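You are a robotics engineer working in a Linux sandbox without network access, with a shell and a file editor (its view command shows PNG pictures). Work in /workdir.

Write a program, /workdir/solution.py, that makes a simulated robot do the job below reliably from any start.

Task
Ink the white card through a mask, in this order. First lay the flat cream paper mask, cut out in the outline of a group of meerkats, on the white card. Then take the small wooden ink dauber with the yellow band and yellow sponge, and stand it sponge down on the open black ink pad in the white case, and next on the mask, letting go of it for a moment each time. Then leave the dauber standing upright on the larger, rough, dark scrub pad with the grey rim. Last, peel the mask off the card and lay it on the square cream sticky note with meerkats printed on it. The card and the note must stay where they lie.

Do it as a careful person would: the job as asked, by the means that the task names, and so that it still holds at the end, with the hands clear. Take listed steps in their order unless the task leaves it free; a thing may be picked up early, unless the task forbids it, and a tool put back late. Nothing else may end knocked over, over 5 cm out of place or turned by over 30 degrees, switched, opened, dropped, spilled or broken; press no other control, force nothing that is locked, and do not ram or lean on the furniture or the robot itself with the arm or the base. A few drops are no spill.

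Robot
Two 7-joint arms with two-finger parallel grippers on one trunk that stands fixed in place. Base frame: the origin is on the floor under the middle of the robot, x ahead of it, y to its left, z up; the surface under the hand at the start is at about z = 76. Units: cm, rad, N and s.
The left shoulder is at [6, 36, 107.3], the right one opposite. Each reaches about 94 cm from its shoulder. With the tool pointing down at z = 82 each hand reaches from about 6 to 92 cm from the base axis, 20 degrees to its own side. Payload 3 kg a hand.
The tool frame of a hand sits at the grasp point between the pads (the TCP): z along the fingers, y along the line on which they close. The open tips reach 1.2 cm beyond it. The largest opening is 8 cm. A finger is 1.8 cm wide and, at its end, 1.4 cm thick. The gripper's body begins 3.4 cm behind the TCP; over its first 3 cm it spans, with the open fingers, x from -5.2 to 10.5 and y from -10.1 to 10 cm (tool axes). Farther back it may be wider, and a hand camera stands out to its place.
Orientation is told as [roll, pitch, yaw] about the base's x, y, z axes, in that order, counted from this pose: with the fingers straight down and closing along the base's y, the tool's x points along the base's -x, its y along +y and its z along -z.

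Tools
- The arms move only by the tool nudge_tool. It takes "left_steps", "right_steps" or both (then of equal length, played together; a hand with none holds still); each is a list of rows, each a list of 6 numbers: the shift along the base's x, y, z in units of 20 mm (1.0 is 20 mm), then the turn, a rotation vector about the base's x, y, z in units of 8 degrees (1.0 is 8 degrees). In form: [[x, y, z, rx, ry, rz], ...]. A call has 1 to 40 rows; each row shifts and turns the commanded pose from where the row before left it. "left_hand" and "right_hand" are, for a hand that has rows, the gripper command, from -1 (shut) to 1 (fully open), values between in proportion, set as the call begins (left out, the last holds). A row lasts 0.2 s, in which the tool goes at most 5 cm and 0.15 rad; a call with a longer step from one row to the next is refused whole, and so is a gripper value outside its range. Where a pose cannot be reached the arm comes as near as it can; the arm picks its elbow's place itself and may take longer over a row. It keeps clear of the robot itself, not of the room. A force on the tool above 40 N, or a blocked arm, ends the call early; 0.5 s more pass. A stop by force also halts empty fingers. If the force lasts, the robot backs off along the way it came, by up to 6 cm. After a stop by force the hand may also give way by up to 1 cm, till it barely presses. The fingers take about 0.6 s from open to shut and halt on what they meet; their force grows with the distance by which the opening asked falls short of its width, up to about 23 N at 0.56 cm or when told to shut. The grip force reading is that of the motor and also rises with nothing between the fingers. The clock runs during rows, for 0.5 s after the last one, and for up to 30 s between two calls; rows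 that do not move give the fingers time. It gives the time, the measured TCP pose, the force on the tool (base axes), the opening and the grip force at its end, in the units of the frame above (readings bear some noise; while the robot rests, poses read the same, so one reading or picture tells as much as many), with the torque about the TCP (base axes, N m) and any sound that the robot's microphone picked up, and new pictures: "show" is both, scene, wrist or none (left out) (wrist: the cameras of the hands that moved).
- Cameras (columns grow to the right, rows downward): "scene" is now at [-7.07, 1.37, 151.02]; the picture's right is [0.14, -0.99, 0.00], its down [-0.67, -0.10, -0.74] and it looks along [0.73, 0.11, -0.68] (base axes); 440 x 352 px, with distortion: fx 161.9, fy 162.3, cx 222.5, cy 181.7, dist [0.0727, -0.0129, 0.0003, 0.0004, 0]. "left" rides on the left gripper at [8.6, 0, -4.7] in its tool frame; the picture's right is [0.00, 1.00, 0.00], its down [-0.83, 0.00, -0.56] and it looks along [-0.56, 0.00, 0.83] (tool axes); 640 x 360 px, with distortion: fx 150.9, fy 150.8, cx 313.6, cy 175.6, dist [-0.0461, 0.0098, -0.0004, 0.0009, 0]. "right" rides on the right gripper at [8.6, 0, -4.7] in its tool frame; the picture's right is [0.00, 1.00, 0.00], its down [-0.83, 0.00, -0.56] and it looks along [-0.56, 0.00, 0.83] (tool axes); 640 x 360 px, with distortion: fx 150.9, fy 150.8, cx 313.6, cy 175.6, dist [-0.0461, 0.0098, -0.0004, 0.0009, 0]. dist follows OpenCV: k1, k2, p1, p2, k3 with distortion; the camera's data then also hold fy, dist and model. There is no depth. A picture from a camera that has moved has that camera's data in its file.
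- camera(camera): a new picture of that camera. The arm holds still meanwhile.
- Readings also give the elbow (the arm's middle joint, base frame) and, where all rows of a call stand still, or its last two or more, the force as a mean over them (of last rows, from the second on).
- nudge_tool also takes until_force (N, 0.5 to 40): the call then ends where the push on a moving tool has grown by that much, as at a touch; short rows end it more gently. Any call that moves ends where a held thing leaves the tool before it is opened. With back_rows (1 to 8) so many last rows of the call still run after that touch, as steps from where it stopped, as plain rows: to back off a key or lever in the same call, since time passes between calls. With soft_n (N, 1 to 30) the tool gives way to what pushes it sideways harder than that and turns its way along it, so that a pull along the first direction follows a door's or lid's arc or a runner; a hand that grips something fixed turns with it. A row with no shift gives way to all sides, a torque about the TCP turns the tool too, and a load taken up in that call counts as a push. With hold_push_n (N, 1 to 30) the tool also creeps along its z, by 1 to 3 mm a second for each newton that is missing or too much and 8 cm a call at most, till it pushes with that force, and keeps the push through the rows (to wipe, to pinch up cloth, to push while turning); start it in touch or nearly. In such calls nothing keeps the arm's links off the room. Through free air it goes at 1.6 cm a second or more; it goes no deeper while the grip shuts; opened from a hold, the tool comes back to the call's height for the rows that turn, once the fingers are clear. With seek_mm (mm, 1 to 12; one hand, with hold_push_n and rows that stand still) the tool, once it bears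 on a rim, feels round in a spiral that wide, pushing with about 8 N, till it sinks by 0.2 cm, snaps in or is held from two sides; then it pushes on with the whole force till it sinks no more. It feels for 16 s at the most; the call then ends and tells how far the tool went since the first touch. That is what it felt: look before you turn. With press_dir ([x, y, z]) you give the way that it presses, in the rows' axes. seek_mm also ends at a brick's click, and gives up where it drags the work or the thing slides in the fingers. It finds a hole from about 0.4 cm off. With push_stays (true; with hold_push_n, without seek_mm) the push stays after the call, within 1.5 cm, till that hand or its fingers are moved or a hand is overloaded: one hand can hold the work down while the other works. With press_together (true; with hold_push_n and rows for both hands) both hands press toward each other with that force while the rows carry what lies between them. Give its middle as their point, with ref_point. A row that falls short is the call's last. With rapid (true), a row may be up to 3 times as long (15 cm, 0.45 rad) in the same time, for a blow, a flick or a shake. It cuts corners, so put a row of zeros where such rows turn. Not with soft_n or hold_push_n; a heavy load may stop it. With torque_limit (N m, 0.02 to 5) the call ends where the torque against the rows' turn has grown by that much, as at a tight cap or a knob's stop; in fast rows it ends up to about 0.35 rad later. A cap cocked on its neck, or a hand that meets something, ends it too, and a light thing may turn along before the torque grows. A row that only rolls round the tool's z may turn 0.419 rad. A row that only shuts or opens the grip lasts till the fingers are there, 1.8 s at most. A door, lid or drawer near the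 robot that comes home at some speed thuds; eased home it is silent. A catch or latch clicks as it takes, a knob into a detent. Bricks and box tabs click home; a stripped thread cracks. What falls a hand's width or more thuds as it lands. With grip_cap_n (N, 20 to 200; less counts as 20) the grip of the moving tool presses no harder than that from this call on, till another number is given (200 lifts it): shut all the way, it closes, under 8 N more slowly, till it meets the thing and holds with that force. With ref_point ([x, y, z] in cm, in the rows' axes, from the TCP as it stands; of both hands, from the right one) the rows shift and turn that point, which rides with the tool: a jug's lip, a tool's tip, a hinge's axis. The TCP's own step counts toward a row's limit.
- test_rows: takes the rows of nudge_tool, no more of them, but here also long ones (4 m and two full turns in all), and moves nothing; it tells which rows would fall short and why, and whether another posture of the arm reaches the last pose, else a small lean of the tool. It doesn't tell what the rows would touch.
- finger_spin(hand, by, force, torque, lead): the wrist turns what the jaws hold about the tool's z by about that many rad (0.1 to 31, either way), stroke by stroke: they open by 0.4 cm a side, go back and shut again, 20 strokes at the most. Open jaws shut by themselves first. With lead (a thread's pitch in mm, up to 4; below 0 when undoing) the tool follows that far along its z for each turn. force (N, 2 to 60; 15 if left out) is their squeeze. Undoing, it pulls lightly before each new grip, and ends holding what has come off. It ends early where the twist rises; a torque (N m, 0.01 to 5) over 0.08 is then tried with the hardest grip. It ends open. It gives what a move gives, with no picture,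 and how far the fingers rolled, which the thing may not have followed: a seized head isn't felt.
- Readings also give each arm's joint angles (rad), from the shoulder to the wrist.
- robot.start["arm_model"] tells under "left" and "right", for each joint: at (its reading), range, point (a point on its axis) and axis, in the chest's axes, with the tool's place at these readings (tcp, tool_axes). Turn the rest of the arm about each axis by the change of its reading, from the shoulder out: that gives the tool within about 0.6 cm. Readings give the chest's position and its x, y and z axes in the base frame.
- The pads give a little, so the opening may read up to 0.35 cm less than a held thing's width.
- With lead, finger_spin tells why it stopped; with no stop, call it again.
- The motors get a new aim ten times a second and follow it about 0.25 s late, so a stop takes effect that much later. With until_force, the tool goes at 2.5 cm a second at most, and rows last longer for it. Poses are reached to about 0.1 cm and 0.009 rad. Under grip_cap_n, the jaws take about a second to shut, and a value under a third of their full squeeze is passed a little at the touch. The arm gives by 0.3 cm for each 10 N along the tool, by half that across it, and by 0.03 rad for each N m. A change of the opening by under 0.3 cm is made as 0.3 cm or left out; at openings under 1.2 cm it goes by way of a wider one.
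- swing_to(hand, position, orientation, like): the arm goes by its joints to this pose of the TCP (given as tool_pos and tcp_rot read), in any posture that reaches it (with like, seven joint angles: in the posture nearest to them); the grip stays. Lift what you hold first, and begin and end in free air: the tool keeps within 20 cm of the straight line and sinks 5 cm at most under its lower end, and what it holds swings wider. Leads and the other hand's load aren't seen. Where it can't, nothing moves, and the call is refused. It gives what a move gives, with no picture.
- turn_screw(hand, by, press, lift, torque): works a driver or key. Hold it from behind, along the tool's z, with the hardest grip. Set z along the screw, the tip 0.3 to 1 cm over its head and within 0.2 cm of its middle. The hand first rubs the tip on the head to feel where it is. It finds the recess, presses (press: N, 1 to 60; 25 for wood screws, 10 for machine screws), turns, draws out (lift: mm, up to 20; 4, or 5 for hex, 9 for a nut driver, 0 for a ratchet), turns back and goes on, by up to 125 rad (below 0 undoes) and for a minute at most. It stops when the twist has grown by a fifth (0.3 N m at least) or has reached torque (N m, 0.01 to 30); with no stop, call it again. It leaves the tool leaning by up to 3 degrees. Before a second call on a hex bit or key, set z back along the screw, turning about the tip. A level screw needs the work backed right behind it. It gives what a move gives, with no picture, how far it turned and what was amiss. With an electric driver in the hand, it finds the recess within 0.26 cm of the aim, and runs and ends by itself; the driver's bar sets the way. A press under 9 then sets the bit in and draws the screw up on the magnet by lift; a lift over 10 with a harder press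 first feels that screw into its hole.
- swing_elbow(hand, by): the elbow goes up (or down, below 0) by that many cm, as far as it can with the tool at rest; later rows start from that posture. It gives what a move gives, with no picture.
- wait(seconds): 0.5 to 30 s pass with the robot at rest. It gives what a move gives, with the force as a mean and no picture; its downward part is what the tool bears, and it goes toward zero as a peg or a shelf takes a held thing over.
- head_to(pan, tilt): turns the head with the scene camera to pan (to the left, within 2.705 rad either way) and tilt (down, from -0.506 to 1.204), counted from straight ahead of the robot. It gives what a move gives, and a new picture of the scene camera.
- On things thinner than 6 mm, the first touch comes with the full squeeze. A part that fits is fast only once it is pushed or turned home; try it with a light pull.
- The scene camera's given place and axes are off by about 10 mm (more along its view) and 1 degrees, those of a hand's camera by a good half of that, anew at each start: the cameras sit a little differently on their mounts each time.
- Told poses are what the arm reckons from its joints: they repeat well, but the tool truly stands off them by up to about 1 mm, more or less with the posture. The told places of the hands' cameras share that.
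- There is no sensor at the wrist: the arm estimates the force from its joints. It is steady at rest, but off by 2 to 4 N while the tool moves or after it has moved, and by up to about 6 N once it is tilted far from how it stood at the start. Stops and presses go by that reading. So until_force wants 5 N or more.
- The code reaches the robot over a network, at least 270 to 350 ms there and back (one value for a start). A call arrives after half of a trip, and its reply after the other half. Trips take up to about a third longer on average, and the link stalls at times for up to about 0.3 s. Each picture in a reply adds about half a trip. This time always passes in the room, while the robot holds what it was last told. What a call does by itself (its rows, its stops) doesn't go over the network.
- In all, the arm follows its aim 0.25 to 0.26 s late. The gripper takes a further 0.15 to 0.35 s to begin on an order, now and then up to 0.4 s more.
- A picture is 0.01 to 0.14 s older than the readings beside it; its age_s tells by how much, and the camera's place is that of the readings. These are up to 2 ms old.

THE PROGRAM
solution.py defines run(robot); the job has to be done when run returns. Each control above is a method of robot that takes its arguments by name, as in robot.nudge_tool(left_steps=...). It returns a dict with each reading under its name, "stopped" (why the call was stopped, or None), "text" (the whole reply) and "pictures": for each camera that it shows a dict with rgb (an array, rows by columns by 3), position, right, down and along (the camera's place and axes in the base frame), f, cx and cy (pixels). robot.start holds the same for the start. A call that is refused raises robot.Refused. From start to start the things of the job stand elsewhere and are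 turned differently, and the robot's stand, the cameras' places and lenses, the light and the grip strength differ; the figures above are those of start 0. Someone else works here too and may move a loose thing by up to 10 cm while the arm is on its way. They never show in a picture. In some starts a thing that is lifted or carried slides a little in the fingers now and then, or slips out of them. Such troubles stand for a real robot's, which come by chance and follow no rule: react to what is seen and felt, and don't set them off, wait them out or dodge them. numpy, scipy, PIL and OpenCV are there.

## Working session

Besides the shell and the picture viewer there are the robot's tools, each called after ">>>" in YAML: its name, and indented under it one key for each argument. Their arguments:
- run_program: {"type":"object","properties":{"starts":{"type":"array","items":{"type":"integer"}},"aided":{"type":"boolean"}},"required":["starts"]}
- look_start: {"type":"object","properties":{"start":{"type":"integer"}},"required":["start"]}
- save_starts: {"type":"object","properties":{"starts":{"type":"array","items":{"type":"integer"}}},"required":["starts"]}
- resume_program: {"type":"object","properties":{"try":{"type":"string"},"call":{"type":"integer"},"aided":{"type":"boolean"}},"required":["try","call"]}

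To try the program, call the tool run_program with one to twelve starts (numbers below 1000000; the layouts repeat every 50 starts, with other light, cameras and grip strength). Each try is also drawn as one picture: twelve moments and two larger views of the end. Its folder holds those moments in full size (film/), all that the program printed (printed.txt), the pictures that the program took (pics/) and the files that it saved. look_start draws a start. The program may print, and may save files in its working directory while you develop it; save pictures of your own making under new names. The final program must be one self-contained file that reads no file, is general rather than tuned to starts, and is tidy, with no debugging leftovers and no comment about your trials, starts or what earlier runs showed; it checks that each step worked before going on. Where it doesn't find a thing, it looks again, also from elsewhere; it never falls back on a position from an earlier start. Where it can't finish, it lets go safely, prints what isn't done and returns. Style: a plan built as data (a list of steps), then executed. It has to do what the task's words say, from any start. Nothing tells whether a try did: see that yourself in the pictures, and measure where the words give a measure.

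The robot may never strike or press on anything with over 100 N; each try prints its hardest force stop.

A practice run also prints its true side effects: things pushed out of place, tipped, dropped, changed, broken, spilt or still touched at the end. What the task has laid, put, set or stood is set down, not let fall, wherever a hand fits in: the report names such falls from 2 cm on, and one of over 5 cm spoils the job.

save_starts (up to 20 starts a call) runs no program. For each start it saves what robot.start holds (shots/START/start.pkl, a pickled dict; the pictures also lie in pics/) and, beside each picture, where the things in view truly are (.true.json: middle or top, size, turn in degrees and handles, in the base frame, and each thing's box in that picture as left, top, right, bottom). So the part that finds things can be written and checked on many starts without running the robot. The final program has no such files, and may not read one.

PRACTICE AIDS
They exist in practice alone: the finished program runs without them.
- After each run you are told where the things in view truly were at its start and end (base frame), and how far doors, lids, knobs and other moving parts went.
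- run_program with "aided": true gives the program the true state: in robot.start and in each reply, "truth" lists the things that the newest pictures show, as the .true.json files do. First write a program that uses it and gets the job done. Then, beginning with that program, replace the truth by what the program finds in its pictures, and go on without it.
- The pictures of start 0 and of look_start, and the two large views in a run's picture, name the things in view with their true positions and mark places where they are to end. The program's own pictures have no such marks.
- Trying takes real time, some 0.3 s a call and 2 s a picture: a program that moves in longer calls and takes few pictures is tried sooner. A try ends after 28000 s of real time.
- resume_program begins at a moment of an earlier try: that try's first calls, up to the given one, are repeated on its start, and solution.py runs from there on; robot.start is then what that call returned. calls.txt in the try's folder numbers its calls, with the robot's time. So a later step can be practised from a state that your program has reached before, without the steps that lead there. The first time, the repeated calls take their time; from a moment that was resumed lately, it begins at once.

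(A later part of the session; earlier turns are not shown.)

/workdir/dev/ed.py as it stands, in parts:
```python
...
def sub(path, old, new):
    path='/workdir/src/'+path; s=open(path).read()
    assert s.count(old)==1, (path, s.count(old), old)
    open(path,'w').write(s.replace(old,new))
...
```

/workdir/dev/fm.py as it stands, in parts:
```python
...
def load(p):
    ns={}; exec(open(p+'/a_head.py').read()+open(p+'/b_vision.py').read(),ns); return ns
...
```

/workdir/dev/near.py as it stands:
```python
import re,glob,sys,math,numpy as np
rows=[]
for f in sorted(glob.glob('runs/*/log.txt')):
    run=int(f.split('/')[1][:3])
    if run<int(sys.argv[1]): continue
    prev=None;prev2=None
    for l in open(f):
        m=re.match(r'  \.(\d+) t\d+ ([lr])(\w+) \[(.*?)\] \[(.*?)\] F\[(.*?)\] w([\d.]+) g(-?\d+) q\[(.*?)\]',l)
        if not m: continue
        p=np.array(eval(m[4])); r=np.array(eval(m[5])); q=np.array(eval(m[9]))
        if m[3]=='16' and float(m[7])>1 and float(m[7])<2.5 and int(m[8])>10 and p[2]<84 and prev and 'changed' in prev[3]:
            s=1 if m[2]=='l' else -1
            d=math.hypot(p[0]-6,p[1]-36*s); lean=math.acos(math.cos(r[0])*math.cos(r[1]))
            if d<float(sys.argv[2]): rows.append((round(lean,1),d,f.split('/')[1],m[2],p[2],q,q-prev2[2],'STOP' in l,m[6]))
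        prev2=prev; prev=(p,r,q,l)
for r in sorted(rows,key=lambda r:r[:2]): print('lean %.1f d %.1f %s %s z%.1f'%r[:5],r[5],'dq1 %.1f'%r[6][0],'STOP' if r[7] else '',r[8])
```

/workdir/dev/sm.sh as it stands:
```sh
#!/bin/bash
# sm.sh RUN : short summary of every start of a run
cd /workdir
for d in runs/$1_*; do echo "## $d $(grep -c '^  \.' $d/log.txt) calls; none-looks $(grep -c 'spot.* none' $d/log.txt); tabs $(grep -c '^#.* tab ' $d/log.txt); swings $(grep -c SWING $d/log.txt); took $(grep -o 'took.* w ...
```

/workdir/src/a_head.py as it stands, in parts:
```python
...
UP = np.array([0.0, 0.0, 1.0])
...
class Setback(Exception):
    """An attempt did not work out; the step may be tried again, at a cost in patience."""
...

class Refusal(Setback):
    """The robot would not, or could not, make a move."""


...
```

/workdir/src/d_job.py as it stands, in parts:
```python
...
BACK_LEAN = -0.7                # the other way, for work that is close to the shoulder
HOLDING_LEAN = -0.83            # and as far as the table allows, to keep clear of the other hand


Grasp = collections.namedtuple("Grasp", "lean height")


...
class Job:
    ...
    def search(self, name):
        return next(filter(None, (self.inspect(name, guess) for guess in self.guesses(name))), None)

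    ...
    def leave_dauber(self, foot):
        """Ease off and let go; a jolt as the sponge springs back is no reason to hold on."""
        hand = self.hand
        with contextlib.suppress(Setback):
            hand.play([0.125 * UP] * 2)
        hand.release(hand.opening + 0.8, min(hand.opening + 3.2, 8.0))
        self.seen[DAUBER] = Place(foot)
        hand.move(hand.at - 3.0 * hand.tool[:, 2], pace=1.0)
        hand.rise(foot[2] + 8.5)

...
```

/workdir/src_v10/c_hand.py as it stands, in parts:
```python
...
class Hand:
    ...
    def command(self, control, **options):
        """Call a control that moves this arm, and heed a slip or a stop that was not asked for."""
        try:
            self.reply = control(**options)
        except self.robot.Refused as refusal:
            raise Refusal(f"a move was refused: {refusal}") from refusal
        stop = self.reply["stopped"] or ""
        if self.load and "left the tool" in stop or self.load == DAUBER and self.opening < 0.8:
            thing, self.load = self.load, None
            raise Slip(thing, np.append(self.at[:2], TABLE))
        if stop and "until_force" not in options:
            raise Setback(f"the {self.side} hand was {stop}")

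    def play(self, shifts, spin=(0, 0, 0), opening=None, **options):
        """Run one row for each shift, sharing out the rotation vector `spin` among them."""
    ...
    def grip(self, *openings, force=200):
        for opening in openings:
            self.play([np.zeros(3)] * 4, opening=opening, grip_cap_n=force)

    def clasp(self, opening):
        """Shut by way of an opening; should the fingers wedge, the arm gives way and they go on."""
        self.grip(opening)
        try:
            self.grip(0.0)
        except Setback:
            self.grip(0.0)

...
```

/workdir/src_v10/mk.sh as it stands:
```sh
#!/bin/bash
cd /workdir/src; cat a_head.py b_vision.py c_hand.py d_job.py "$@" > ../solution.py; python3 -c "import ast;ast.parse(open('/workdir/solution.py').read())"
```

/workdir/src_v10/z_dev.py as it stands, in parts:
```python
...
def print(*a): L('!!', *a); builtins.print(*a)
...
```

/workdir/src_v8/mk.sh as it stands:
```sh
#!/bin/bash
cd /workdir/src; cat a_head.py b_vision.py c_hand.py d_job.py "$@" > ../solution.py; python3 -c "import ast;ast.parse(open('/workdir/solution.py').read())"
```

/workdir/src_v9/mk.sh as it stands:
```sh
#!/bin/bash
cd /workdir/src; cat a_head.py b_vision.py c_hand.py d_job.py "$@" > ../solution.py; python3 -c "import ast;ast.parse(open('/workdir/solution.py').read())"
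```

```bash
cd /workdir; dev/sm.sh 109; python3 dev/near.py 109 36; python3 dev/chk.py 109 | tail -20; grep -B3 -A3 "passed its limit" runs/109_start{18,34}/log.txt | cut -c1-220
```

```text
## runs/109_start0 273 calls; none-looks 2; tabs 1; swings 0; took w0.03 w0.11 ; blot 0.53
## runs/109_start117 288 calls; none-looks 5; tabs 1; swings 0; took w0.07 w0.12 ; blot 0.54
## runs/109_start18 277 calls; none-looks 5; tabs 1; swings 0; took w0.08 w0.11 ; blot 0.60
  .144 t304 r2 [55.98,-2.20,79.06] [0.000,0.000,1.595] F[-2,-1,4] w1.26 g42 q[0.4,0.6,0.2,2.0,-0.2,0.6,-0.8] e[29,-25,128] STOP stopped in row 2 (right hand): the force on the tool passed its limit at 40 N (the readings are from after the s
## runs/109_start25 274 calls; none-looks 5; tabs 1; swings 0; took w0.03 w0.09 ; blot 0.53
## runs/109_start28 304 calls; none-looks 3; tabs 2; swings 0; took w0.11 w0.11 ; blot 0.67
## runs/109_start34 305 calls; none-looks 8; tabs 1; swings 0; took w0.06 w0.09 ; blot 0.51
  .37 t82 r2 [44.01,-15.96,78.73] [0.000,0.004,1.574] F[2,-1,-0] w1.27 g32 q[0.5,0.3,-0.0,2.6,0.0,0.2,-1.1] e[21,-28,135] STOP stopped in row 2 (right hand): the force on the tool passed its limit at 40 N (the readings are from after the st
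## runs/109_start4 275 calls; none-looks 4; tabs 1; swings 0; took w0.07 w0.07 ; blot 0.56
## runs/109_start47 303 calls; none-looks 5; tabs 1; swings 0; took w0.08 w0.12 ; blot 0.50
lean 0.7 d 27.3 109_start117 l z81.4 [ 0.5  0.2 -0.5  2.6  0.1  1.  -0.1] dq1 0.1  -2,-1,9
lean 0.7 d 29.4 109_start47 l z81.4 [ 0.4  0.3 -0.4  2.6  0.1  1.1 -0.1] dq1 0.0  -0,-2,10
lean 0.7 d 30.5 109_start4 l z81.4 [ 0.6  0.3  0.2  2.5 -0.   1.1  0. ] dq1 0.0  2,3,7
lean 0.7 d 31.0 109_start0 l z81.3 [ 0.5  0.3 -0.4  2.5  0.1  1.1 -0.1] dq1 -0.1  -2,-0,9
lean 0.7 d 31.4 109_start18 l z81.4 [ 0.7  0.3 -0.2  2.5  0.1  1.1 -0.1] dq1 0.0  -1,-3,10
lean 0.7 d 31.5 109_start34 l z81.4 [ 0.8  0.3  0.1  2.5 -0.   1.1  0. ] dq1 0.1  -3,-1,12
lean 0.7 d 31.8 109_start25 l z81.5 [ 0.7  0.3  0.2  2.5 -0.1  1.1  0.1] dq1 0.0  -1,2,10
lean 0.7 d 32.2 109_start28 l z81.4 [ 0.5  0.3 -0.4  2.5  0.1  1.1 -0.1] dq1 0.0  -0,2,8
0 mask/card [-0.7 -2.4] edge 0.6 | daub/mask [-0.4 -0.4] t0 | card 0.2/0 note 0.0/1 | mask/note [-0.4  0. ] edge 0.4 | scrub 0.1 t0 | side 4@223
117 mask/card [-0.8 -2.5] edge 0.4 | daub/mask [-0.2 -0.3] t0 | card 0.1/0 note 0.1/1 | mask/note [-0.5 -0.2] edge 0.3 | scrub 0.1 t0 | side 4@107
18 mask/card [ 0.1 -2.3] edge 0.6 | daub/mask [-0.2 -0.3] t0 | card 0.3/0 note 0.1/1 | mask/note [-0.3 -0.1] edge 0.3 | scrub 0.2 t0 | side 4@67
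25 mask/card [-1.1 -2.3] edge 0.7 | daub/mask [-0.8  0. ] t0 | card 0.4/0 note 0.1/1 | mask/note [-0.8 -0.2] edge 0.2 | scrub 0.1 t0 | side 8@146
28 mask/card [-0.6 -2.5] edge 0.4 | daub/mask [-0.3 -0.3] t0 | card 0.1/0 note 0.1/1 | mask/note [-0.4  0. ] edge 0.3 | scrub 0.1 t0 | side 4@170
34 mask/card [-0.8 -2.6] edge 0.4 | daub/mask [-0.3 -0.4] t0 | card 0.2/0 note 0.1/1 | mask/note [-0.7 -0.2] edge 0.2 | scrub 0.4 t1 | side 4@41
4 mask/card [-0.2 -2.3] edge 0.6 | daub/mask [-0.5 -0.3] t0 | card 0.2/0 note 0.1/1 | mask/note [-0.5 -0.1] edge 0.2 | scrub 0.2 t0 | side 4@275
47 mask/card [-0.8 -2.5] edge 0.6 | daub/mask [-0.3 -0.3] t0 | card 0.2/0 note 0.1/1 | mask/note [-0.5 -0.2] edge 0.1 | scrub 0.1 t0 | side 3@276
runs/109_start18/log.txt-  .141 t295 r3 [55.90,-2.29,80.73] [0.000,0.000,1.595] F[-2,-0,2] w1.26 g42 q[0.4,0.6,0.2,2.0,-0.2,0.6,-0.8] e[28,-26,129]  
runs/109_start18/log.txt-  .142 t299 r22 [55.94,-2.21,79.07] [0.000,0.000,1.595] F[-3,-0,2] w1.26 g42 q[0.4,0.6,0.2,2.0,-0.2,0.6,-0.8] e[29,-25,128] STOP stopped in row 17 (right hand): the force on the tool changed by a
runs/109_start18/log.txt-  .143 t303 r16 [56.03,-2.17,79.05] [-0.005,-0.003,1.595] F[-3,-1,10] w1.26 g42 q[0.4,0.6,0.2,2.0,-0.2,0.5,-0.8] e[29,-25,128]  
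runs/109_start18/log.txt:  .144 t304 r2 [55.98,-2.20,79.06] [0.000,0.000,1.595] F[-2,-1,4] w1.26 g42 q[0.4,0.6,0.2,2.0,-0.2,0.6,-0.8] e[29,-25,128] STOP stopped in row 2 (right hand): the force on the tool passed its lim
runs/109_start18/log.txt-  .145 t306 r4 [55.98,-2.20,78.98] [0.000,0.000,1.595] F[-3,0,2] w2.04 g0 q[0.4,0.6,0.2,2.0,-0.2,0.6,-0.8] e[29,-25,128]  
runs/109_start18/log.txt-  .146 t308 r4 [55.98,-2.20,78.98] [0.000,0.000,1.595] F[-3,-0,2] w4.45 g0 q[0.4,0.6,0.2,2.0,-0.2,0.6,-0.8] e[29,-25,128]  
runs/109_start18/log.txt-  .147 t310 r3 [55.95,-2.14,81.98] [0.000,0.000,1.595] F[-3,1,-1] w4.45 g0 q[0.4,0.6,0.2,2.0,-0.2,0.6,-0.9] e[27,-26,130]  
--
runs/109_start34/log.txt-  .34 t73 r3 [43.99,-15.98,80.45] [-0.002,0.004,1.574] F[3,-1,-0] w1.27 g32 q[0.5,0.2,-0.0,2.6,0.0,0.3,-1.1] e[20,-28,136]  
runs/109_start34/log.txt-  .35 t77 r22 [44.01,-15.95,78.74] [0.000,0.004,1.574] F[1,-1,0] w1.27 g32 q[0.5,0.3,-0.0,2.6,0.0,0.2,-1.1] e[21,-27,135] STOP stopped in row 16 (right hand): the force on the tool changed by as 
runs/109_start34/log.txt-  .36 t81 r16 [44.03,-15.93,78.73] [-0.002,0.002,1.574] F[-2,-3,11] w1.27 g32 q[0.5,0.3,-0.0,2.6,0.0,0.2,-1.1] e[21,-27,135]  
runs/109_start34/log.txt:  .37 t82 r2 [44.01,-15.96,78.73] [0.000,0.004,1.574] F[2,-1,-0] w1.27 g32 q[0.5,0.3,-0.0,2.6,0.0,0.2,-1.1] e[21,-28,135] STOP stopped in row 2 (right hand): the force on the tool passed its limi
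runs/109_start34/log.txt-  .38 t84 r4 [44.01,-15.96,78.73] [0.000,0.004,1.574] F[2,-1,0] w2.05 g0 q[0.5,0.3,-0.0,2.6,0.0,0.2,-1.1] e[21,-28,135]  
runs/109_start34/log.txt-  .39 t86 r4 [44.01,-15.96,78.73] [0.000,0.004,1.574] F[2,-1,0] w4.46 g0 q[0.5,0.3,-0.0,2.6,0.0,0.2,-1.1] e[21,-28,135]  
runs/109_start34/log.txt-  .40 t88 r3 [44.02,-15.97,81.78] [-0.002,0.004,1.574] F[2,-2,0] w4.46 g0 q[0.5,0.2,-0.0,2.6,0.0,0.3,-1.1] e[19,-29,137]  
```

```bash
cd /workdir; grep -h -o "passed its limit at [0-9]* N" runs/*/log.txt runs/*/printed.txt | sort | uniq -c; grep -l "limit at [5-9][0-9] N\|limit at [1-9][0-9][0-9] N" runs/*/log.txt | head -20
```

```text
     89 passed its limit at 40 N
      3 passed its limit at 41 N
     12 passed its limit at 42 N
     12 passed its limit at 43 N
     12 passed its limit at 44 N
      9 passed its limit at 45 N
     12 passed its limit at 46 N
      6 passed its limit at 47 N
      9 passed its limit at 48 N
      6 passed its limit at 52 N
      3 passed its limit at 56 N
runs/082_start106/log.txt
runs/095_start117/log.txt
```

```bash
cd /workdir; grep -c "limit at 4[1-9] N" runs/*/log.txt | grep -v ":0"; grep -B2 -m2 "limit at 5[0-9] N" runs/095_start117/log.txt runs/082_start106/log.txt | cut -c1-260; for r in 099 103 104 105 106 109; do echo $r $(grep -h "^  \..*passed its limit" runs/${r}_*/log.txt | awk '{print $3}' | sort | uniq -c); done
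```

```text
runs/035_start0/log.txt:12
runs/037_start0/log.txt:4
runs/037_start14/log.txt:4
runs/037_start33/log.txt:6
runs/069_start65/log.txt:4
runs/069_start70/log.txt:10
runs/082_start106/log.txt:4
runs/092_start117/log.txt:2
runs/095_start117/log.txt:4
runs/095_start117/log.txt-  .106 t223 l8 [56.23,16.34,77.89] [-0.003,0.833,1.590] F[-0,0,10] w6.38 g0 q[0.1,0.6,0.1,2.2,1.4,0.8,0.6] e[30,33,130]  
runs/095_start117/log.txt-  .107 t226 r13 [53.97,4.87,84.52] [0.005,-0.007,0.030] F[-7,-3,1] w1.77 g34 q[0.9,0.6,-0.2,1.9,0.1,0.7,0.6] e[22,-19,130]  
runs/095_start117/log.txt:  .108 t228 r14 [52.82,6.31,83.95] [0.105,0.110,-0.236] F[-1,-2,-2] w1.77 g34 q[0.8,0.6,-0.1,1.9,0.3,0.7,0.7] e[23,-19,130] STOP stopped in row 5 (right hand): the force on the tool passed its limit at 52 N (the readings are from afte
--
runs/095_start117/log.txt-  .111 t233 l2 [56.62,16.47,84.25] [0.032,0.831,1.625] F[0,2,3] w6.38 g0 q[0.1,0.4,0.1,2.2,1.3,0.8,0.7] e[26,33,133]  
runs/095_start117/log.txt-  .112 t237 l14 [41.97,38.02,99.98] [-0.002,-0.003,-0.005] F[1,2,1] w6.38 g0 q[-0.0,-0.5,-0.1,2.8,-0.0,0.9,-0.0] e[-2,36,139]  
runs/095_start117/log.txt:!! go: the right hand was stopped in row 5 (right hand): the force on the tool passed its limit at 52 N (the readings are from after the stop) (hand on the other arm); the commanded pose is now the measured one
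--
runs/082_start106/log.txt-  .40 t348 r6 [71.18,-16.01,80.13] [-0.007,-0.003,1.575] F[-5,-2,25] w4.99 g0 q[0.2,0.8,0.1,1.7,-0.1,0.7,-1.2] e[33,-29,124]  
runs/082_start106/log.txt-  .41 t349 r2 [71.29,-16.00,80.12] [-0.011,-0.005,1.574] F[-4,-1,39] w4.99 g0 q[0.2,0.8,0.1,1.7,-0.1,0.7,-1.2] e[33,-29,124]  
runs/082_start106/log.txt:  .42 t350 r2 [71.46,-15.90,80.19] [-0.005,-0.005,1.575] F[-0,1,8] w4.99 g0 q[0.2,0.8,0.1,1.6,-0.1,0.7,-1.2] e[33,-29,124] STOP stopped in row 2 (right hand): the force on the tool passed its limit at 52 N (the readings are from after
runs/082_start106/log.txt:!! go: the right hand was stopped in row 2 (right hand): the force on the tool passed its limit at 52 N (the readings are from after the stop); the commanded pose is now the measured one
099 1 r4
103 1 l40
104
105 2 r2
106 6 r10 4 r16 4 r2 1 r5
109 2 r2
```

```bash
cd /workdir; cat > dev/moved2.py <<'EOF'
import re,glob,sys,math,numpy as np
n=0
for f in sorted(glob.glob('runs/*/log.txt')):
    last={};n+=1
    for l in open(f):
        if re.search(r'gripped|took|pinch|straddle|tab |!!|==',l): last={k:v for k,v in last.items() if k not in('mask','dauber')}
        m=re.match(r'#(\d+) spot (scrub pad|ink pad|sticky note|white card|mask|dauber) .* T\[([-\d.]+),([-\d.]+)',l)
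        if m:
            v=(int(m[1]),float(m[3]),float(m[4]))
            if m[2] in last and math.dist(v[1:],last[m[2]][1:])>2: print(f.split('/')[1],m[2],last[m[2]],v)
            last[m[2]]=v
print(n)
EOF
python3 dev/moved2.py | tail -40
```

```text
076_start88 mask (976, 60.7, 8.3) (979, 39.9, -47.3)
076_start88 mask (990, 58.9, 2.9) (992, 62.0, 2.9)
076_start88 mask (992, 62.0, 2.9) (994, 55.9, 1.9)
076_start88 mask (994, 55.9, 1.9) (997, 58.9, 2.9)
076_start88 mask (997, 58.9, 2.9) (1000, 62.7, -19.8)
076_start88 mask (1000, 62.7, -19.8) (1002, 38.8, -25.7)
076_start88 mask (1002, 38.8, -25.7) (1004, 34.8, -5.9)
076_start88 mask (1004, 34.8, -5.9) (1007, 55.8, -10.7)
076_start88 mask (1009, 55.8, -10.8) (1011, 58.8, -10.8)
076_start88 mask (1011, 58.8, -10.8) (1013, 52.8, -11.8)
076_start88 mask (1013, 52.8, -11.8) (1016, 55.8, -10.8)
076_start88 mask (1016, 55.8, -10.8) (1020, 35.4, -22.2)
076_start88 mask (1020, 35.4, -22.2) (1024, 50.6, -41.7)
076_start88 mask (1024, 50.6, -41.7) (1027, 55.5, -10.5)
076_start88 mask (1030, 55.5, -10.4) (1032, 58.6, -10.4)
076_start88 mask (1032, 58.6, -10.4) (1034, 52.5, -11.5)
076_start88 mask (1034, 52.5, -11.5) (1037, 55.5, -10.4)
076_start88 mask (1037, 55.5, -10.4) (1039, 74.7, -23.9)
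076_start88 mask (1039, 74.7, -23.9) (1041, 60.6, 8.2)
076_start88 mask (1041, 60.6, 8.2) (1044, 39.9, -47.4)
081_start109 scrub pad (191, 54.2, 28.6) (193, 59.4, 34.9)
091_start108 dauber (542, 39.3, 38.3) (545, 41.3, 34.2)
091_start108 dauber (545, 41.3, 34.2) (547, 41.3, 38.4)
091_start108 dauber (547, 41.3, 38.4) (552, 36.2, 37.3)
091_start108 dauber (552, 36.2, 37.3) (555, 43.3, 41.3)
091_start108 dauber (555, 43.3, 41.3) (557, 62.0, 15.9)
091_start108 dauber (557, 62.0, 15.9) (559, 38.0, 21.9)
091_start108 dauber (559, 38.0, 21.9) (561, 33.9, -1.9)
091_start108 dauber (561, 33.9, -1.9) (564, 31.2, 11.8)
091_start108 dauber (564, 31.2, 11.8) (567, 35.0, 27.9)
091_start108 dauber (567, 35.0, 27.9) (571, 36.0, 44.0)
091_start108 dauber (571, 36.0, 44.0) (575, 50.0, 38.0)
091_start108 dauber (575, 50.0, 38.0) (577, 74.0, 19.9)
091_start108 dauber (577, 74.0, 19.9) (579, 59.9, -12.0)
092_start108 white card (165, 56.0, 5.5) (257, 59.2, 4.9)
092_start117 scrub pad (181, 33.2, 36.9) (184, 33.6, 46.6)
092_start117 white card (128, 56.7, 10.2) (314, 61.9, 10.7)
099_start123 dauber (318, 55.5, 25.2) (320, 55.0, 19.7)
104_start155 scrub pad (175, 59.7, 24.1) (177, 68.3, 25.4)
221
```

```bash
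cd /workdir; python3 dev/moved2.py | awk '{k=$1" "$2; c[k]++; if(c[k]==1) f[k]=$0} END{for(k in c) print c[k], f[k]}' | sort -k2; sed -n '/^  \.300 /,/^  \.345 /p' runs/099_start123/log.txt | grep -v '^  \.' | cut -c1-150
```

```text
3 030_start0 dauber (66, 63.8, -45.7) (82, 79.7, -26.3)
2 030_start14 dauber (66, 23.6, -10.3) (82, 69.7, -11.2)
4 030_start2 dauber (22, 59.1, -16.9) (36, 53.4, -24.1)
3 030_start22 dauber (62, 39.0, -39.5) (78, 69.7, -21.3)
3 030_start5 dauber (63, 50.5, -23.4) (79, 74.6, -21.2)
7 037_start3 dauber (111, 32.1, -26.0) (113, 34.0, -24.1)
1 069_start65 dauber (218, 57.1, 2.6) (220, 59.9, 2.2)
1 069_start65 white card (144, 56.5, 1.2) (181, 57.8, 3.5)
1 069_start66 scrub pad (188, 40.8, 28.4) (208, 32.7, 32.8)
2 069_start70 white card (231, 60.0, 3.4) (254, 64.0, -1.6)
268 076_start88 mask (86, 58.5, 2.8) (88, 61.5, 2.8)
1 081_start109 scrub pad (191, 54.2, 28.6) (193, 59.4, 34.9)
13 091_start108 dauber (542, 39.3, 38.3) (545, 41.3, 34.2)
1 092_start108 white card (165, 56.0, 5.5) (257, 59.2, 4.9)
1 092_start117 scrub pad (181, 33.2, 36.9) (184, 33.6, 46.6)
1 092_start117 white card (128, 56.7, 10.2) (314, 61.9, 10.7)
1 099_start123 dauber (318, 55.5, 25.2) (320, 55.0, 19.7)
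1 104_start155 scrub pad (175, 59.7, 24.1) (177, 68.3, 25.4)
1 221
#309 spot sticky note none T[58.8,-14.3,76.3]
#312 spot sticky note none T[58.8,-14.3,76.3]
#314 spot sticky note [58.72,-14.37,76.33] -0.0 s0.76 T[58.8,-14.3,76.3]
    T[58.8,-14.5,76.5][57.4,-11.2,76.3,57.6,-17.9,76.3,60.0,-15.7,77.6,59.9,-14.6,77.6]77.6 T[37.7,36.2,94.7][42.4,42.6,96.2,32.0,39.2, T[55.5,25.2,79
== 314 see that the dauber still stands
#318 spot dauber none T[55.5,25.2,79.9] tilt 0
#320 spot dauber none T[55.0,19.7,77.8] tilt 117
#322 spot dauber none T[55.0,19.7,77.8] tilt 117
#324 spot dauber [55.01,19.28,76.63] 291.0 s0.96 FALLEN T[55.0,19.7,77.8] tilt 117
#326 spot dauber [55.13,19.50,76.63] 289.0 s0.92 FALLEN T[55.0,19.7,77.8] tilt 117
#328 spot scrub pad none T[55.5,25.1,76.7] 
#330 spot scrub pad none T[55.5,25.1,76.7] 
#332 spot scrub pad none T[55.5,25.1,76.7] 
#334 spot scrub pad none T[55.5,25.1,76.7] 
#336 spot scrub pad none T[55.5,25.1,76.7] 
#338 spot scrub pad none T[55.5,25.1,76.7] 
#340 spot scrub pad none T[55.5,25.1,76.7] 
#342 spot scrub pad none T[55.5,25.1,76.7] 
#344 spot scrub pad none T[55.5,25.1,76.7] 
```

```bash
cd /workdir; sed -n '/^== 314/,/^#324/p' runs/099_start123/log.txt | cut -c1-200; diff <(sed -n '/^FLAT_LOOKS/,/^OVERVIEW/p' runs/099_start123/solution.py) <(sed -n '/^FLAT_LOOKS/,/^OVERVIEW/p' solution.py); grep -n "def search_paper" -A18 runs/099_start123/solution.py | head -30; grep -E "^(==|#.*spot (sticky|white)|  \.(29|30|31).)" runs/099_start123/log.txt | tail -48 | cut -c1-130
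```

```text
== 314 see that the dauber still stands
  .315 t610 r2 [62.12,-11.36,87.22] [-0.003,-0.002,1.567] F[-0,-0,-3] w3.01 g0 q[0.5,0.5,-0.0,2.0,0.0,0.7,-1.2] e[25,-27,132]  
  .316 t613 r13 [41.87,-38.01,99.92] [0.000,0.003,0.000] F[0,1,-0] w3.01 g0 q[0.2,-0.5,-0.3,2.8,-0.2,0.9,0.1] e[-2,-40,139]  
  .317 t616 l13 [55.57,25.17,85.87] [-0.002,0.000,-1.569] F[0,1,-1] w6.38 g0 q[-0.0,0.3,0.2,2.4,-0.1,0.5,-1.3] e[22,34,136]  
  .318 t618 l1 [55.55,25.19,85.90] [-0.002,0.000,-1.569] F[-0,1,-0] w6.38 g0 q[-0.0,0.3,0.2,2.4,-0.1,0.5,-1.3] e[22,34,136]  
#318 spot dauber none T[55.5,25.2,79.9] tilt 0
  .319 t619 l2 [57.58,21.15,87.44] [-0.002,0.002,-1.571] F[2,0,-1] w6.38 g0 q[0.0,0.3,0.2,2.3,-0.1,0.6,-1.2] e[22,34,135]  
  .320 t620 l1 [57.56,21.18,87.42] [-0.002,0.000,-1.569] F[1,1,-1] w6.38 g0 q[0.0,0.3,0.2,2.3,-0.1,0.6,-1.2] e[22,34,135]  
#320 spot dauber none T[55.0,19.7,77.8] tilt 117
  .321 t624 l13 [57.55,25.19,87.41] [0.005,0.005,0.002] F[-2,0,0] w6.38 g0 q[0.2,0.3,0.0,2.3,-0.0,0.6,0.2] e[22,33,136]  
  .322 t625 l1 [57.55,25.20,87.40] [0.005,0.005,0.000] F[-2,0,-0] w6.38 g0 q[0.2,0.3,0.0,2.3,-0.0,0.6,0.2] e[22,33,136]  
#322 spot dauber none T[55.0,19.7,77.8] tilt 117
  .323 t628 l13 [52.40,24.18,88.49] [0.006,-0.002,-1.574] F[1,-2,0] w6.38 g0 q[0.0,0.1,0.2,2.5,-0.0,0.5,-1.3] e[18,34,138]  
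  .324 t630 l1 [52.41,24.18,88.48] [0.005,-0.002,-1.569] F[1,-2,1] w6.38 g0 q[0.0,0.1,0.2,2.5,-0.0,0.5,-1.3] e[18,34,138]  
#324 spot dauber [55.01,19.28,76.63] 291.0 s0.96 FALLEN T[55.0,19.7,77.8] tilt 117
722:    def search_paper(self, name):
723-        """White paper can dazzle a camera: the hand that fails at it gives way to the other."""
724-        worker = self.hand.side
725-        try:
726-            for side in tuple(self.paper_cameras):
727-                self.use(side)
728-                place = self.search(name)
729-                if place:
730-                    return place
731-                self.paper_cameras.reverse()
732-            return None
733-        finally:
734-            self.use(worker)
735-
736-    def locate(self, name):
737-        place = self.search_paper(name) if name in PAPERS else self.search(name)
738-        if place is None:
739-            self.misses[name] += 1
740-            raise Impasse(f"the {name} is not to be seen")
== 240 lay the mask on the sticky note
#244 spot sticky note none T[58.8,-14.3,76.5]
#246 spot sticky note none T[58.8,-14.3,76.5]
#248 spot sticky note none T[58.8,-14.3,76.5]
#250 spot sticky note none T[58.8,-14.3,76.5]
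#252 spot sticky note none T[58.8,-14.3,76.5]
#254 spot sticky note none T[58.8,-14.3,76.5]
#256 spot sticky note none T[58.8,-14.3,76.5]
#258 spot sticky note none T[58.8,-14.3,76.5]
#260 spot sticky note none T[58.8,-14.3,76.5]
#262 spot sticky note [58.73,-14.39,76.33] 3.0 s0.69 T[58.8,-14.3,76.5]
#265 spot sticky note [59.12,-14.37,76.33] 3.0 s0.50 T[58.8,-14.3,76.5]
#269 spot white card [60.88,0.41,76.33] -1.0 s0.63 T[61.0,0.5,76.3][5
  .290 t569 r26 [59.18,-2.74,83.93] [-0.007,0.002,1.616] F[-2,1,-2] w0.13 g20 q[0.6,0.6,-0.0,1.9,-0.0,0.7,-1.1] e[26,-23,130]  
  .291 t570 r1 [59.18,-2.74,83.94] [-0.007,0.002,1.616] F[-2,1,-2] w0.13 g20 q[0.6,0.6,-0.0,1.9,-0.0,0.7,-1.1] e[26,-23,130]  
  .292 t572 r4 [57.77,-8.59,84.81] [0.000,0.000,1.609] F[-3,1,-1] w0.13 g20 q[0.5,0.4,-0.0,2.1,0.0,0.6,-1.1] e[24,-26,132]  
  .293 t574 l5 [61.01,6.43,83.80] [0.001,0.829,1.553] F[1,-1,-2] w6.38 g0 q[-0.0,0.6,0.4,2.0,1.1,0.6,0.9] e[30,34,129]  
  .294 t578 l14 [41.98,37.91,100.09] [-0.002,-0.002,-0.003] F[-0,-0,-0] w6.38 g0 q[-0.2,-0.5,0.2,2.8,0.1,0.9,-0.1] e[-1,33,139]  
  .295 t579 r2 [59.11,-11.32,84.24] [-0.002,0.000,1.578] F[-2,0,-1] w0.13 g20 q[0.5,0.5,-0.1,2.1,0.0,0.6,-1.2] e[25,-26,132]  
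  .296 t580 r2 [59.12,-11.33,83.87] [-0.002,0.002,1.569] F[-1,-1,2] w0.13 g20 q[0.5,0.5,-0.1,2.1,0.0,0.6,-1.2] e[25,-26,132]  
  .297 t581 r1 [59.13,-11.33,83.89] [-0.002,0.002,1.569] F[-1,-1,2] w0.13 g20 q[0.5,0.5,-0.1,2.1,0.0,0.6,-1.2] e[25,-26,132]  
#297 spot sticky note [59.12,-14.37,76.33] 2.0 s0.49 T[58.8,-14.3,76.5]
  .298 t583 r2 [59.12,-11.33,84.15] [-0.002,0.002,1.569] F[-1,-0,-0] w0.13 g20 q[0.5,0.5,-0.1,2.1,0.0,0.6,-1.2] e[25,-26,132]  
  .299 t584 r2 [58.59,-14.94,84.20] [-0.002,0.002,1.604] F[-0,1,-2] w0.13 g20 q[0.4,0.4,-0.1,2.2,0.0,0.6,-1.2] e[25,-28,133]  
  .300 t585 r2 [58.59,-14.86,81.60] [0.002,-0.005,1.603] F[-1,0,0] w0.13 g20 q[0.4,0.5,-0.0,2.1,0.0,0.5,-1.3] e[26,-27,132]  
  .301 t587 r4 [58.68,-14.90,80.13] [0.000,-0.005,1.603] F[-1,0,0] w0.13 g20 q[0.4,0.5,-0.0,2.1,0.0,0.5,-1.3] e[27,-27,131]  
  .302 t590 r12 [60.18,-14.91,78.01] [0.000,-0.005,1.603] F[-2,1,2] w0.13 g20 q[0.4,0.6,-0.0,2.1,0.0,0.5,-1.3] e[28,-27,129]  
  .303 t592 r4 [60.17,-14.91,78.01] [0.000,-0.005,1.603] F[-2,1,1] w0.46 g0 q[0.4,0.6,-0.0,2.1,0.0,0.5,-1.3] e[28,-27,129]  
  .304 t593 r4 [60.17,-14.91,78.01] [0.000,-0.005,1.603] F[-2,1,1] w0.92 g0 q[0.4,0.6,-0.0,2.1,0.0,0.5,-1.3] e[28,-27,129]  
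  .305 t596 r4 [60.17,-14.91,78.01] [0.000,-0.005,1.603] F[-3,1,1] w3.01 g0 q[0.4,0.6,-0.0,2.1,0.0,0.5,-1.3] e[28,-27,129]  
  .306 t597 r5 [60.14,-14.91,84.18] [0.000,-0.005,1.603] F[-1,-0,-1] w3.01 g0 q[0.4,0.4,-0.0,2.1,0.0,0.6,-1.3] e[26,-28,132]  
  .307 t599 r2 [59.12,-11.28,84.21] [0.002,0.003,1.569] F[-1,-0,0] w3.01 g0 q[0.5,0.5,-0.1,2.1,0.0,0.6,-1.2] e[25,-26,132]  
  .308 t600 r2 [59.12,-11.41,83.84] [0.002,0.002,1.569] F[-0,0,1] w3.01 g0 q[0.5,0.5,-0.1,2.1,0.0,0.6,-1.2] e[25,-26,132]  
  .309 t601 r1 [59.12,-11.41,83.86] [0.002,0.002,1.569] F[-0,0,1] w3.01 g0 q[0.5,0.5,-0.1,2.1,0.0,0.6,-1.2] e[25,-26,132]  
#309 spot sticky note none T[58.8,-14.3,76.3]
  .310 t603 r2 [59.11,-11.42,84.13] [0.002,0.002,1.569] F[-1,0,-1] w3.01 g0 q[0.5,0.5,-0.1,2.1,0.0,0.6,-1.2] e[25,-26,132]  
  .311 t604 r2 [59.14,-11.32,87.80] [0.000,-0.003,1.577] F[0,0,-1] w3.01 g0 q[0.5,0.4,-0.0,2.1,0.0,0.7,-1.2] e[24,-27,133]  
  .312 t605 r1 [59.14,-11.37,87.85] [0.000,-0.004,1.576] F[-0,1,-1] w3.01 g0 q[0.5,0.4,-0.0,2.1,0.0,0.7,-1.2] e[23,-27,133]  
#312 spot sticky note none T[58.8,-14.3,76.3]
  .313 t607 r2 [62.18,-11.32,85.30] [-0.003,-0.002,1.567] F[-1,0,-0] w3.01 g0 q[0.5,0.5,-0.0,2.0,0.0,0.7,-1.2] e[26,-26,131]  
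  .314 t608 r1 [62.15,-11.33,85.32] [-0.003,-0.002,1.567] F[-1,0,0] w3.01 g0 q[0.5,0.5,-0.0,2.0,0.0,0.7,-1.2] e[26,-26,131]  
#314 spot sticky note [58.72,-14.37,76.33] -0.0 s0.76 T[58.8,-14.3,76.3]
== 314 see that the dauber still stands
  .315 t610 r2 [62.12,-11.36,87.22] [-0.003,-0.002,1.567] F[-0,-0,-3] w3.01 g0 q[0.5,0.5,-0.0,2.0,0.0,0.7,-1.2] e[25,-27,132]  
  .316 t613 r13 [41.87,-38.01,99.92] [0.000,0.003,0.000] F[0,1,-0] w3.01 g0 q[0.2,-0.5,-0.3,2.8,-0.2,0.9,0.1] e[-2,-40,139]  
  .317 t616 l13 [55.57,25.17,85.87] [-0.002,0.000,-1.569] F[0,1,-1] w6.38 g0 q[-0.0,0.3,0.2,2.4,-0.1,0.5,-1.3] e[22,34,136]  
  .318 t618 l1 [55.55,25.19,85.90] [-0.002,0.000,-1.569] F[-0,1,-0] w6.38 g0 q[-0.0,0.3,0.2,2.4,-0.1,0.5,-1.3] e[22,34,136]  
  .319 t619 l2 [57.58,21.15,87.44] [-0.002,0.002,-1.571] F[2,0,-1] w6.38 g0 q[0.0,0.3,0.2,2.3,-0.1,0.6,-1.2] e[22,34,135]  
```

```bash
cd /workdir; grep -n "SOUND\|^!!" runs/099_start123/log.txt | cut -c1-220; python3 - <<'EOF'
import pickle
for r in pickle.load(open('/workdir/runs/099_start123/rec.pkl','rb')):
    t=r['truth']['dauber']
    if r['n']>215 and r['n']<330: print(r['n'],r['cam'],t['centre'],t.get('tilt'))
EOF
sed -n '/^== 240/,/^  \.292/p' runs/099_start123/log.txt | grep "^  \.[0-9]* t[0-9]* l" | cut -c1-150; grep -E "FALLEN|^!!" runs/103_start123/log.txt | head -3; tail -3 runs/099_start123/log.txt | cut -c1-250
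```

```text
474:!! see that the dauber still stands: the scrub pad is not to be seen
522:!! see that the dauber still stands: the dauber is not to be seen
567:!! see that the dauber still stands: the dauber is not to be seen
616:!! see that the dauber still stands: the dauber is not to be seen
677:!! see that the dauber still stands: the dauber is not to be seen
679:!! Not done: see that the dauber still stands
216 left [60.3, -2.2, 78.9] 0
218 left [60.3, -2.2, 78.9] 0
220 left [60.3, -2.2, 78.9] 0
228 left [55.6, 22.0, 84.7] 0
238 left [55.5, 25.2, 79.9] 0
240 left [55.5, 25.2, 79.9] 0
244 right [55.5, 25.2, 79.9] 0
246 right [55.5, 25.2, 79.9] 0
248 right [55.5, 25.2, 79.9] 0
250 right [55.5, 25.2, 79.9] 0
252 right [55.5, 25.2, 79.9] 0
254 right [55.5, 25.2, 79.9] 0
256 right [55.5, 25.2, 79.9] 0
258 right [55.5, 25.2, 79.9] 0
260 right [55.5, 25.2, 79.9] 0
262 right [55.5, 25.2, 79.9] 0
265 right [55.5, 25.2, 79.9] 0
269 right [55.5, 25.2, 79.9] 0
273 right [55.5, 25.2, 79.9] 0
282 right [55.5, 25.2, 79.9] 0
291 right [55.5, 25.2, 79.9] 0
297 right [55.5, 25.2, 79.9] 0
309 right [55.5, 25.2, 79.9] 0
312 right [55.5, 25.2, 79.9] 0
314 right [55.5, 25.2, 79.9] 0
318 left [55.5, 25.2, 79.9] 0
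320 left [55.0, 19.7, 77.8] 117
322 left [55.0, 19.7, 77.8] 117
324 left [55.0, 19.7, 77.8] 117
326 left [55.0, 19.7, 77.8] 117
328 left [55.0, 19.7, 77.8] 117
  .241 t463 l2 [55.55,22.12,87.22] [-0.004,0.002,-1.573] F[-1,-1,0] w4.47 g0 q[-0.0,0.2,0.3,2.3,-0.1,0.6,-1.2] e[21,34,136]  
  .242 t466 l13 [42.01,38.03,99.95] [0.002,-0.003,0.011] F[1,-2,-2] w4.47 g0 q[-0.2,-0.5,0.2,2.8,0.1,0.9,-0.1] e[-1,33,139]  
  .275 t535 l14 [61.04,6.40,84.22] [-0.005,0.831,1.546] F[1,0,-1] w6.38 g0 q[-0.0,0.6,0.4,2.0,1.1,0.6,0.9] e[30,33,129]  
  .276 t536 l4 [61.01,6.45,78.81] [0.000,0.831,1.552] F[2,-1,-1] w6.38 g0 q[-0.0,0.7,0.5,2.0,1.1,0.6,0.8] e[33,34,126]  
  .277 t541 l33 [61.07,6.51,77.93] [0.000,0.831,1.552] F[1,1,3] w6.38 g0 q[-0.0,0.8,0.4,1.9,1.1,0.6,0.8] e[33,34,125] STOP stopped in row 20 (left han
  .278 t544 l8 [61.11,6.48,77.92] [0.000,0.832,1.550] F[1,0,11] w6.38 g1 q[-0.0,0.8,0.4,1.9,1.1,0.6,0.8] e[33,34,125]  
    T[58.8,-14.5,76.5][57.4,-11.2,76.3,57.6,-17.9,76.3,60.0,-15.7,77.6,59.9,-14.6,77.6]77.6 T[55.6,19.1,78.9][63.4,20.7,77.3,52.8,26.3, T[54.9,19.6,77.8] tilt 117 blot 0.59
!! Not done: see that the dauber still stands
  .507 t1010 l14 [41.99,38.08,99.98] [0.000,0.005,-0.005] F[0,-2,1] w6.38 g0 q[0.7,-0.6,-0.7,2.7,-0.5,1.0,0.3] e[-1,49,137]  
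```

```bash
cd /workdir; python3 - <<'EOF'
import glob,json,math,re
out={}
for f in glob.glob('/workdir/shots/*/pics/*.true.json')+glob.glob('/workdir/shots/*/*.true.json'):
    s=int(re.search(r'shots/(\d+)',f)[1]); d=json.load(open(f))
    for t in (d.get('things',d) if isinstance(d,dict) else d):
        c=t.get('centre') or t.get('middle'); out.setdefault(s%50,{})[t['name']]=c
L=[]
for s,o in out.items():
    if 'stamp scrub pad' in o and 'white stamped card' in o:
        p,c=o['stamp scrub pad'],o['white stamped card']; L.append((round(p[0]-c[0],1),round(p[1]-c[1]-6.05,1),s))
print(sorted([l for l in L if l[0]>-19],key=lambda l:l[1]))
print(len(L))
EOF
```

```text
[(-16.4, 1.3, 39), (-15.1, 16.7, 16), (-1.7, 16.9, 9), (-10.2, 17.1, 1), (-1.2, 17.6, 5), (-3.5, 17.9, 13), (-5.4, 18.6, 23), (-5.0, 19.9, 14), (-15.6, 20.9, 24), (-11.5, 21.2, 37), (-5.7, 21.6, 27), (-17.8, 22.2, 28), (-11.7, 23.3, 15), (-1.1, 24.7, 29), (-13.8, 25.9, 36), (-16.1, 26.6, 8), (-12.8, 30.6, 6)]
40
```

```bash
cd /workdir; python3 - <<'EOF'
exec(open('/workdir/dev/ed.py').read())
sub(a,'''class Refusal(Setback):''','''class Bump(Setback):
    """A move was stopped by force, which must not happen over and over."""
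    cost = 4


class Refusal(Setback):''')
sub(c,'''            raise Setback(f"the {self.side} hand was {stop}")''','''            raise Bump(f"the {self.side} hand was {stop}")''')
sub(c,'''        except Setback:
            self.grip(0.0)''','''        except Bump:
            self.grip(0.0)''')
sub(d,'''        with contextlib.suppress(Setback):
            hand.play([0.125 * UP] * 2)''','''        with contextlib.suppress(Bump, Slip):
            hand.play([0.125 * UP] * 2)''')
sub(d,'''keep clear of the other hand


Grasp = collections.namedtuple("Grasp", "lean height")
''','''keep clear of the other hand

Grasp = collections.namedtuple("Grasp", "lean height")
''')
EOF
cd src; ./mk.sh z_dev.py
```

```text
(no output)
```

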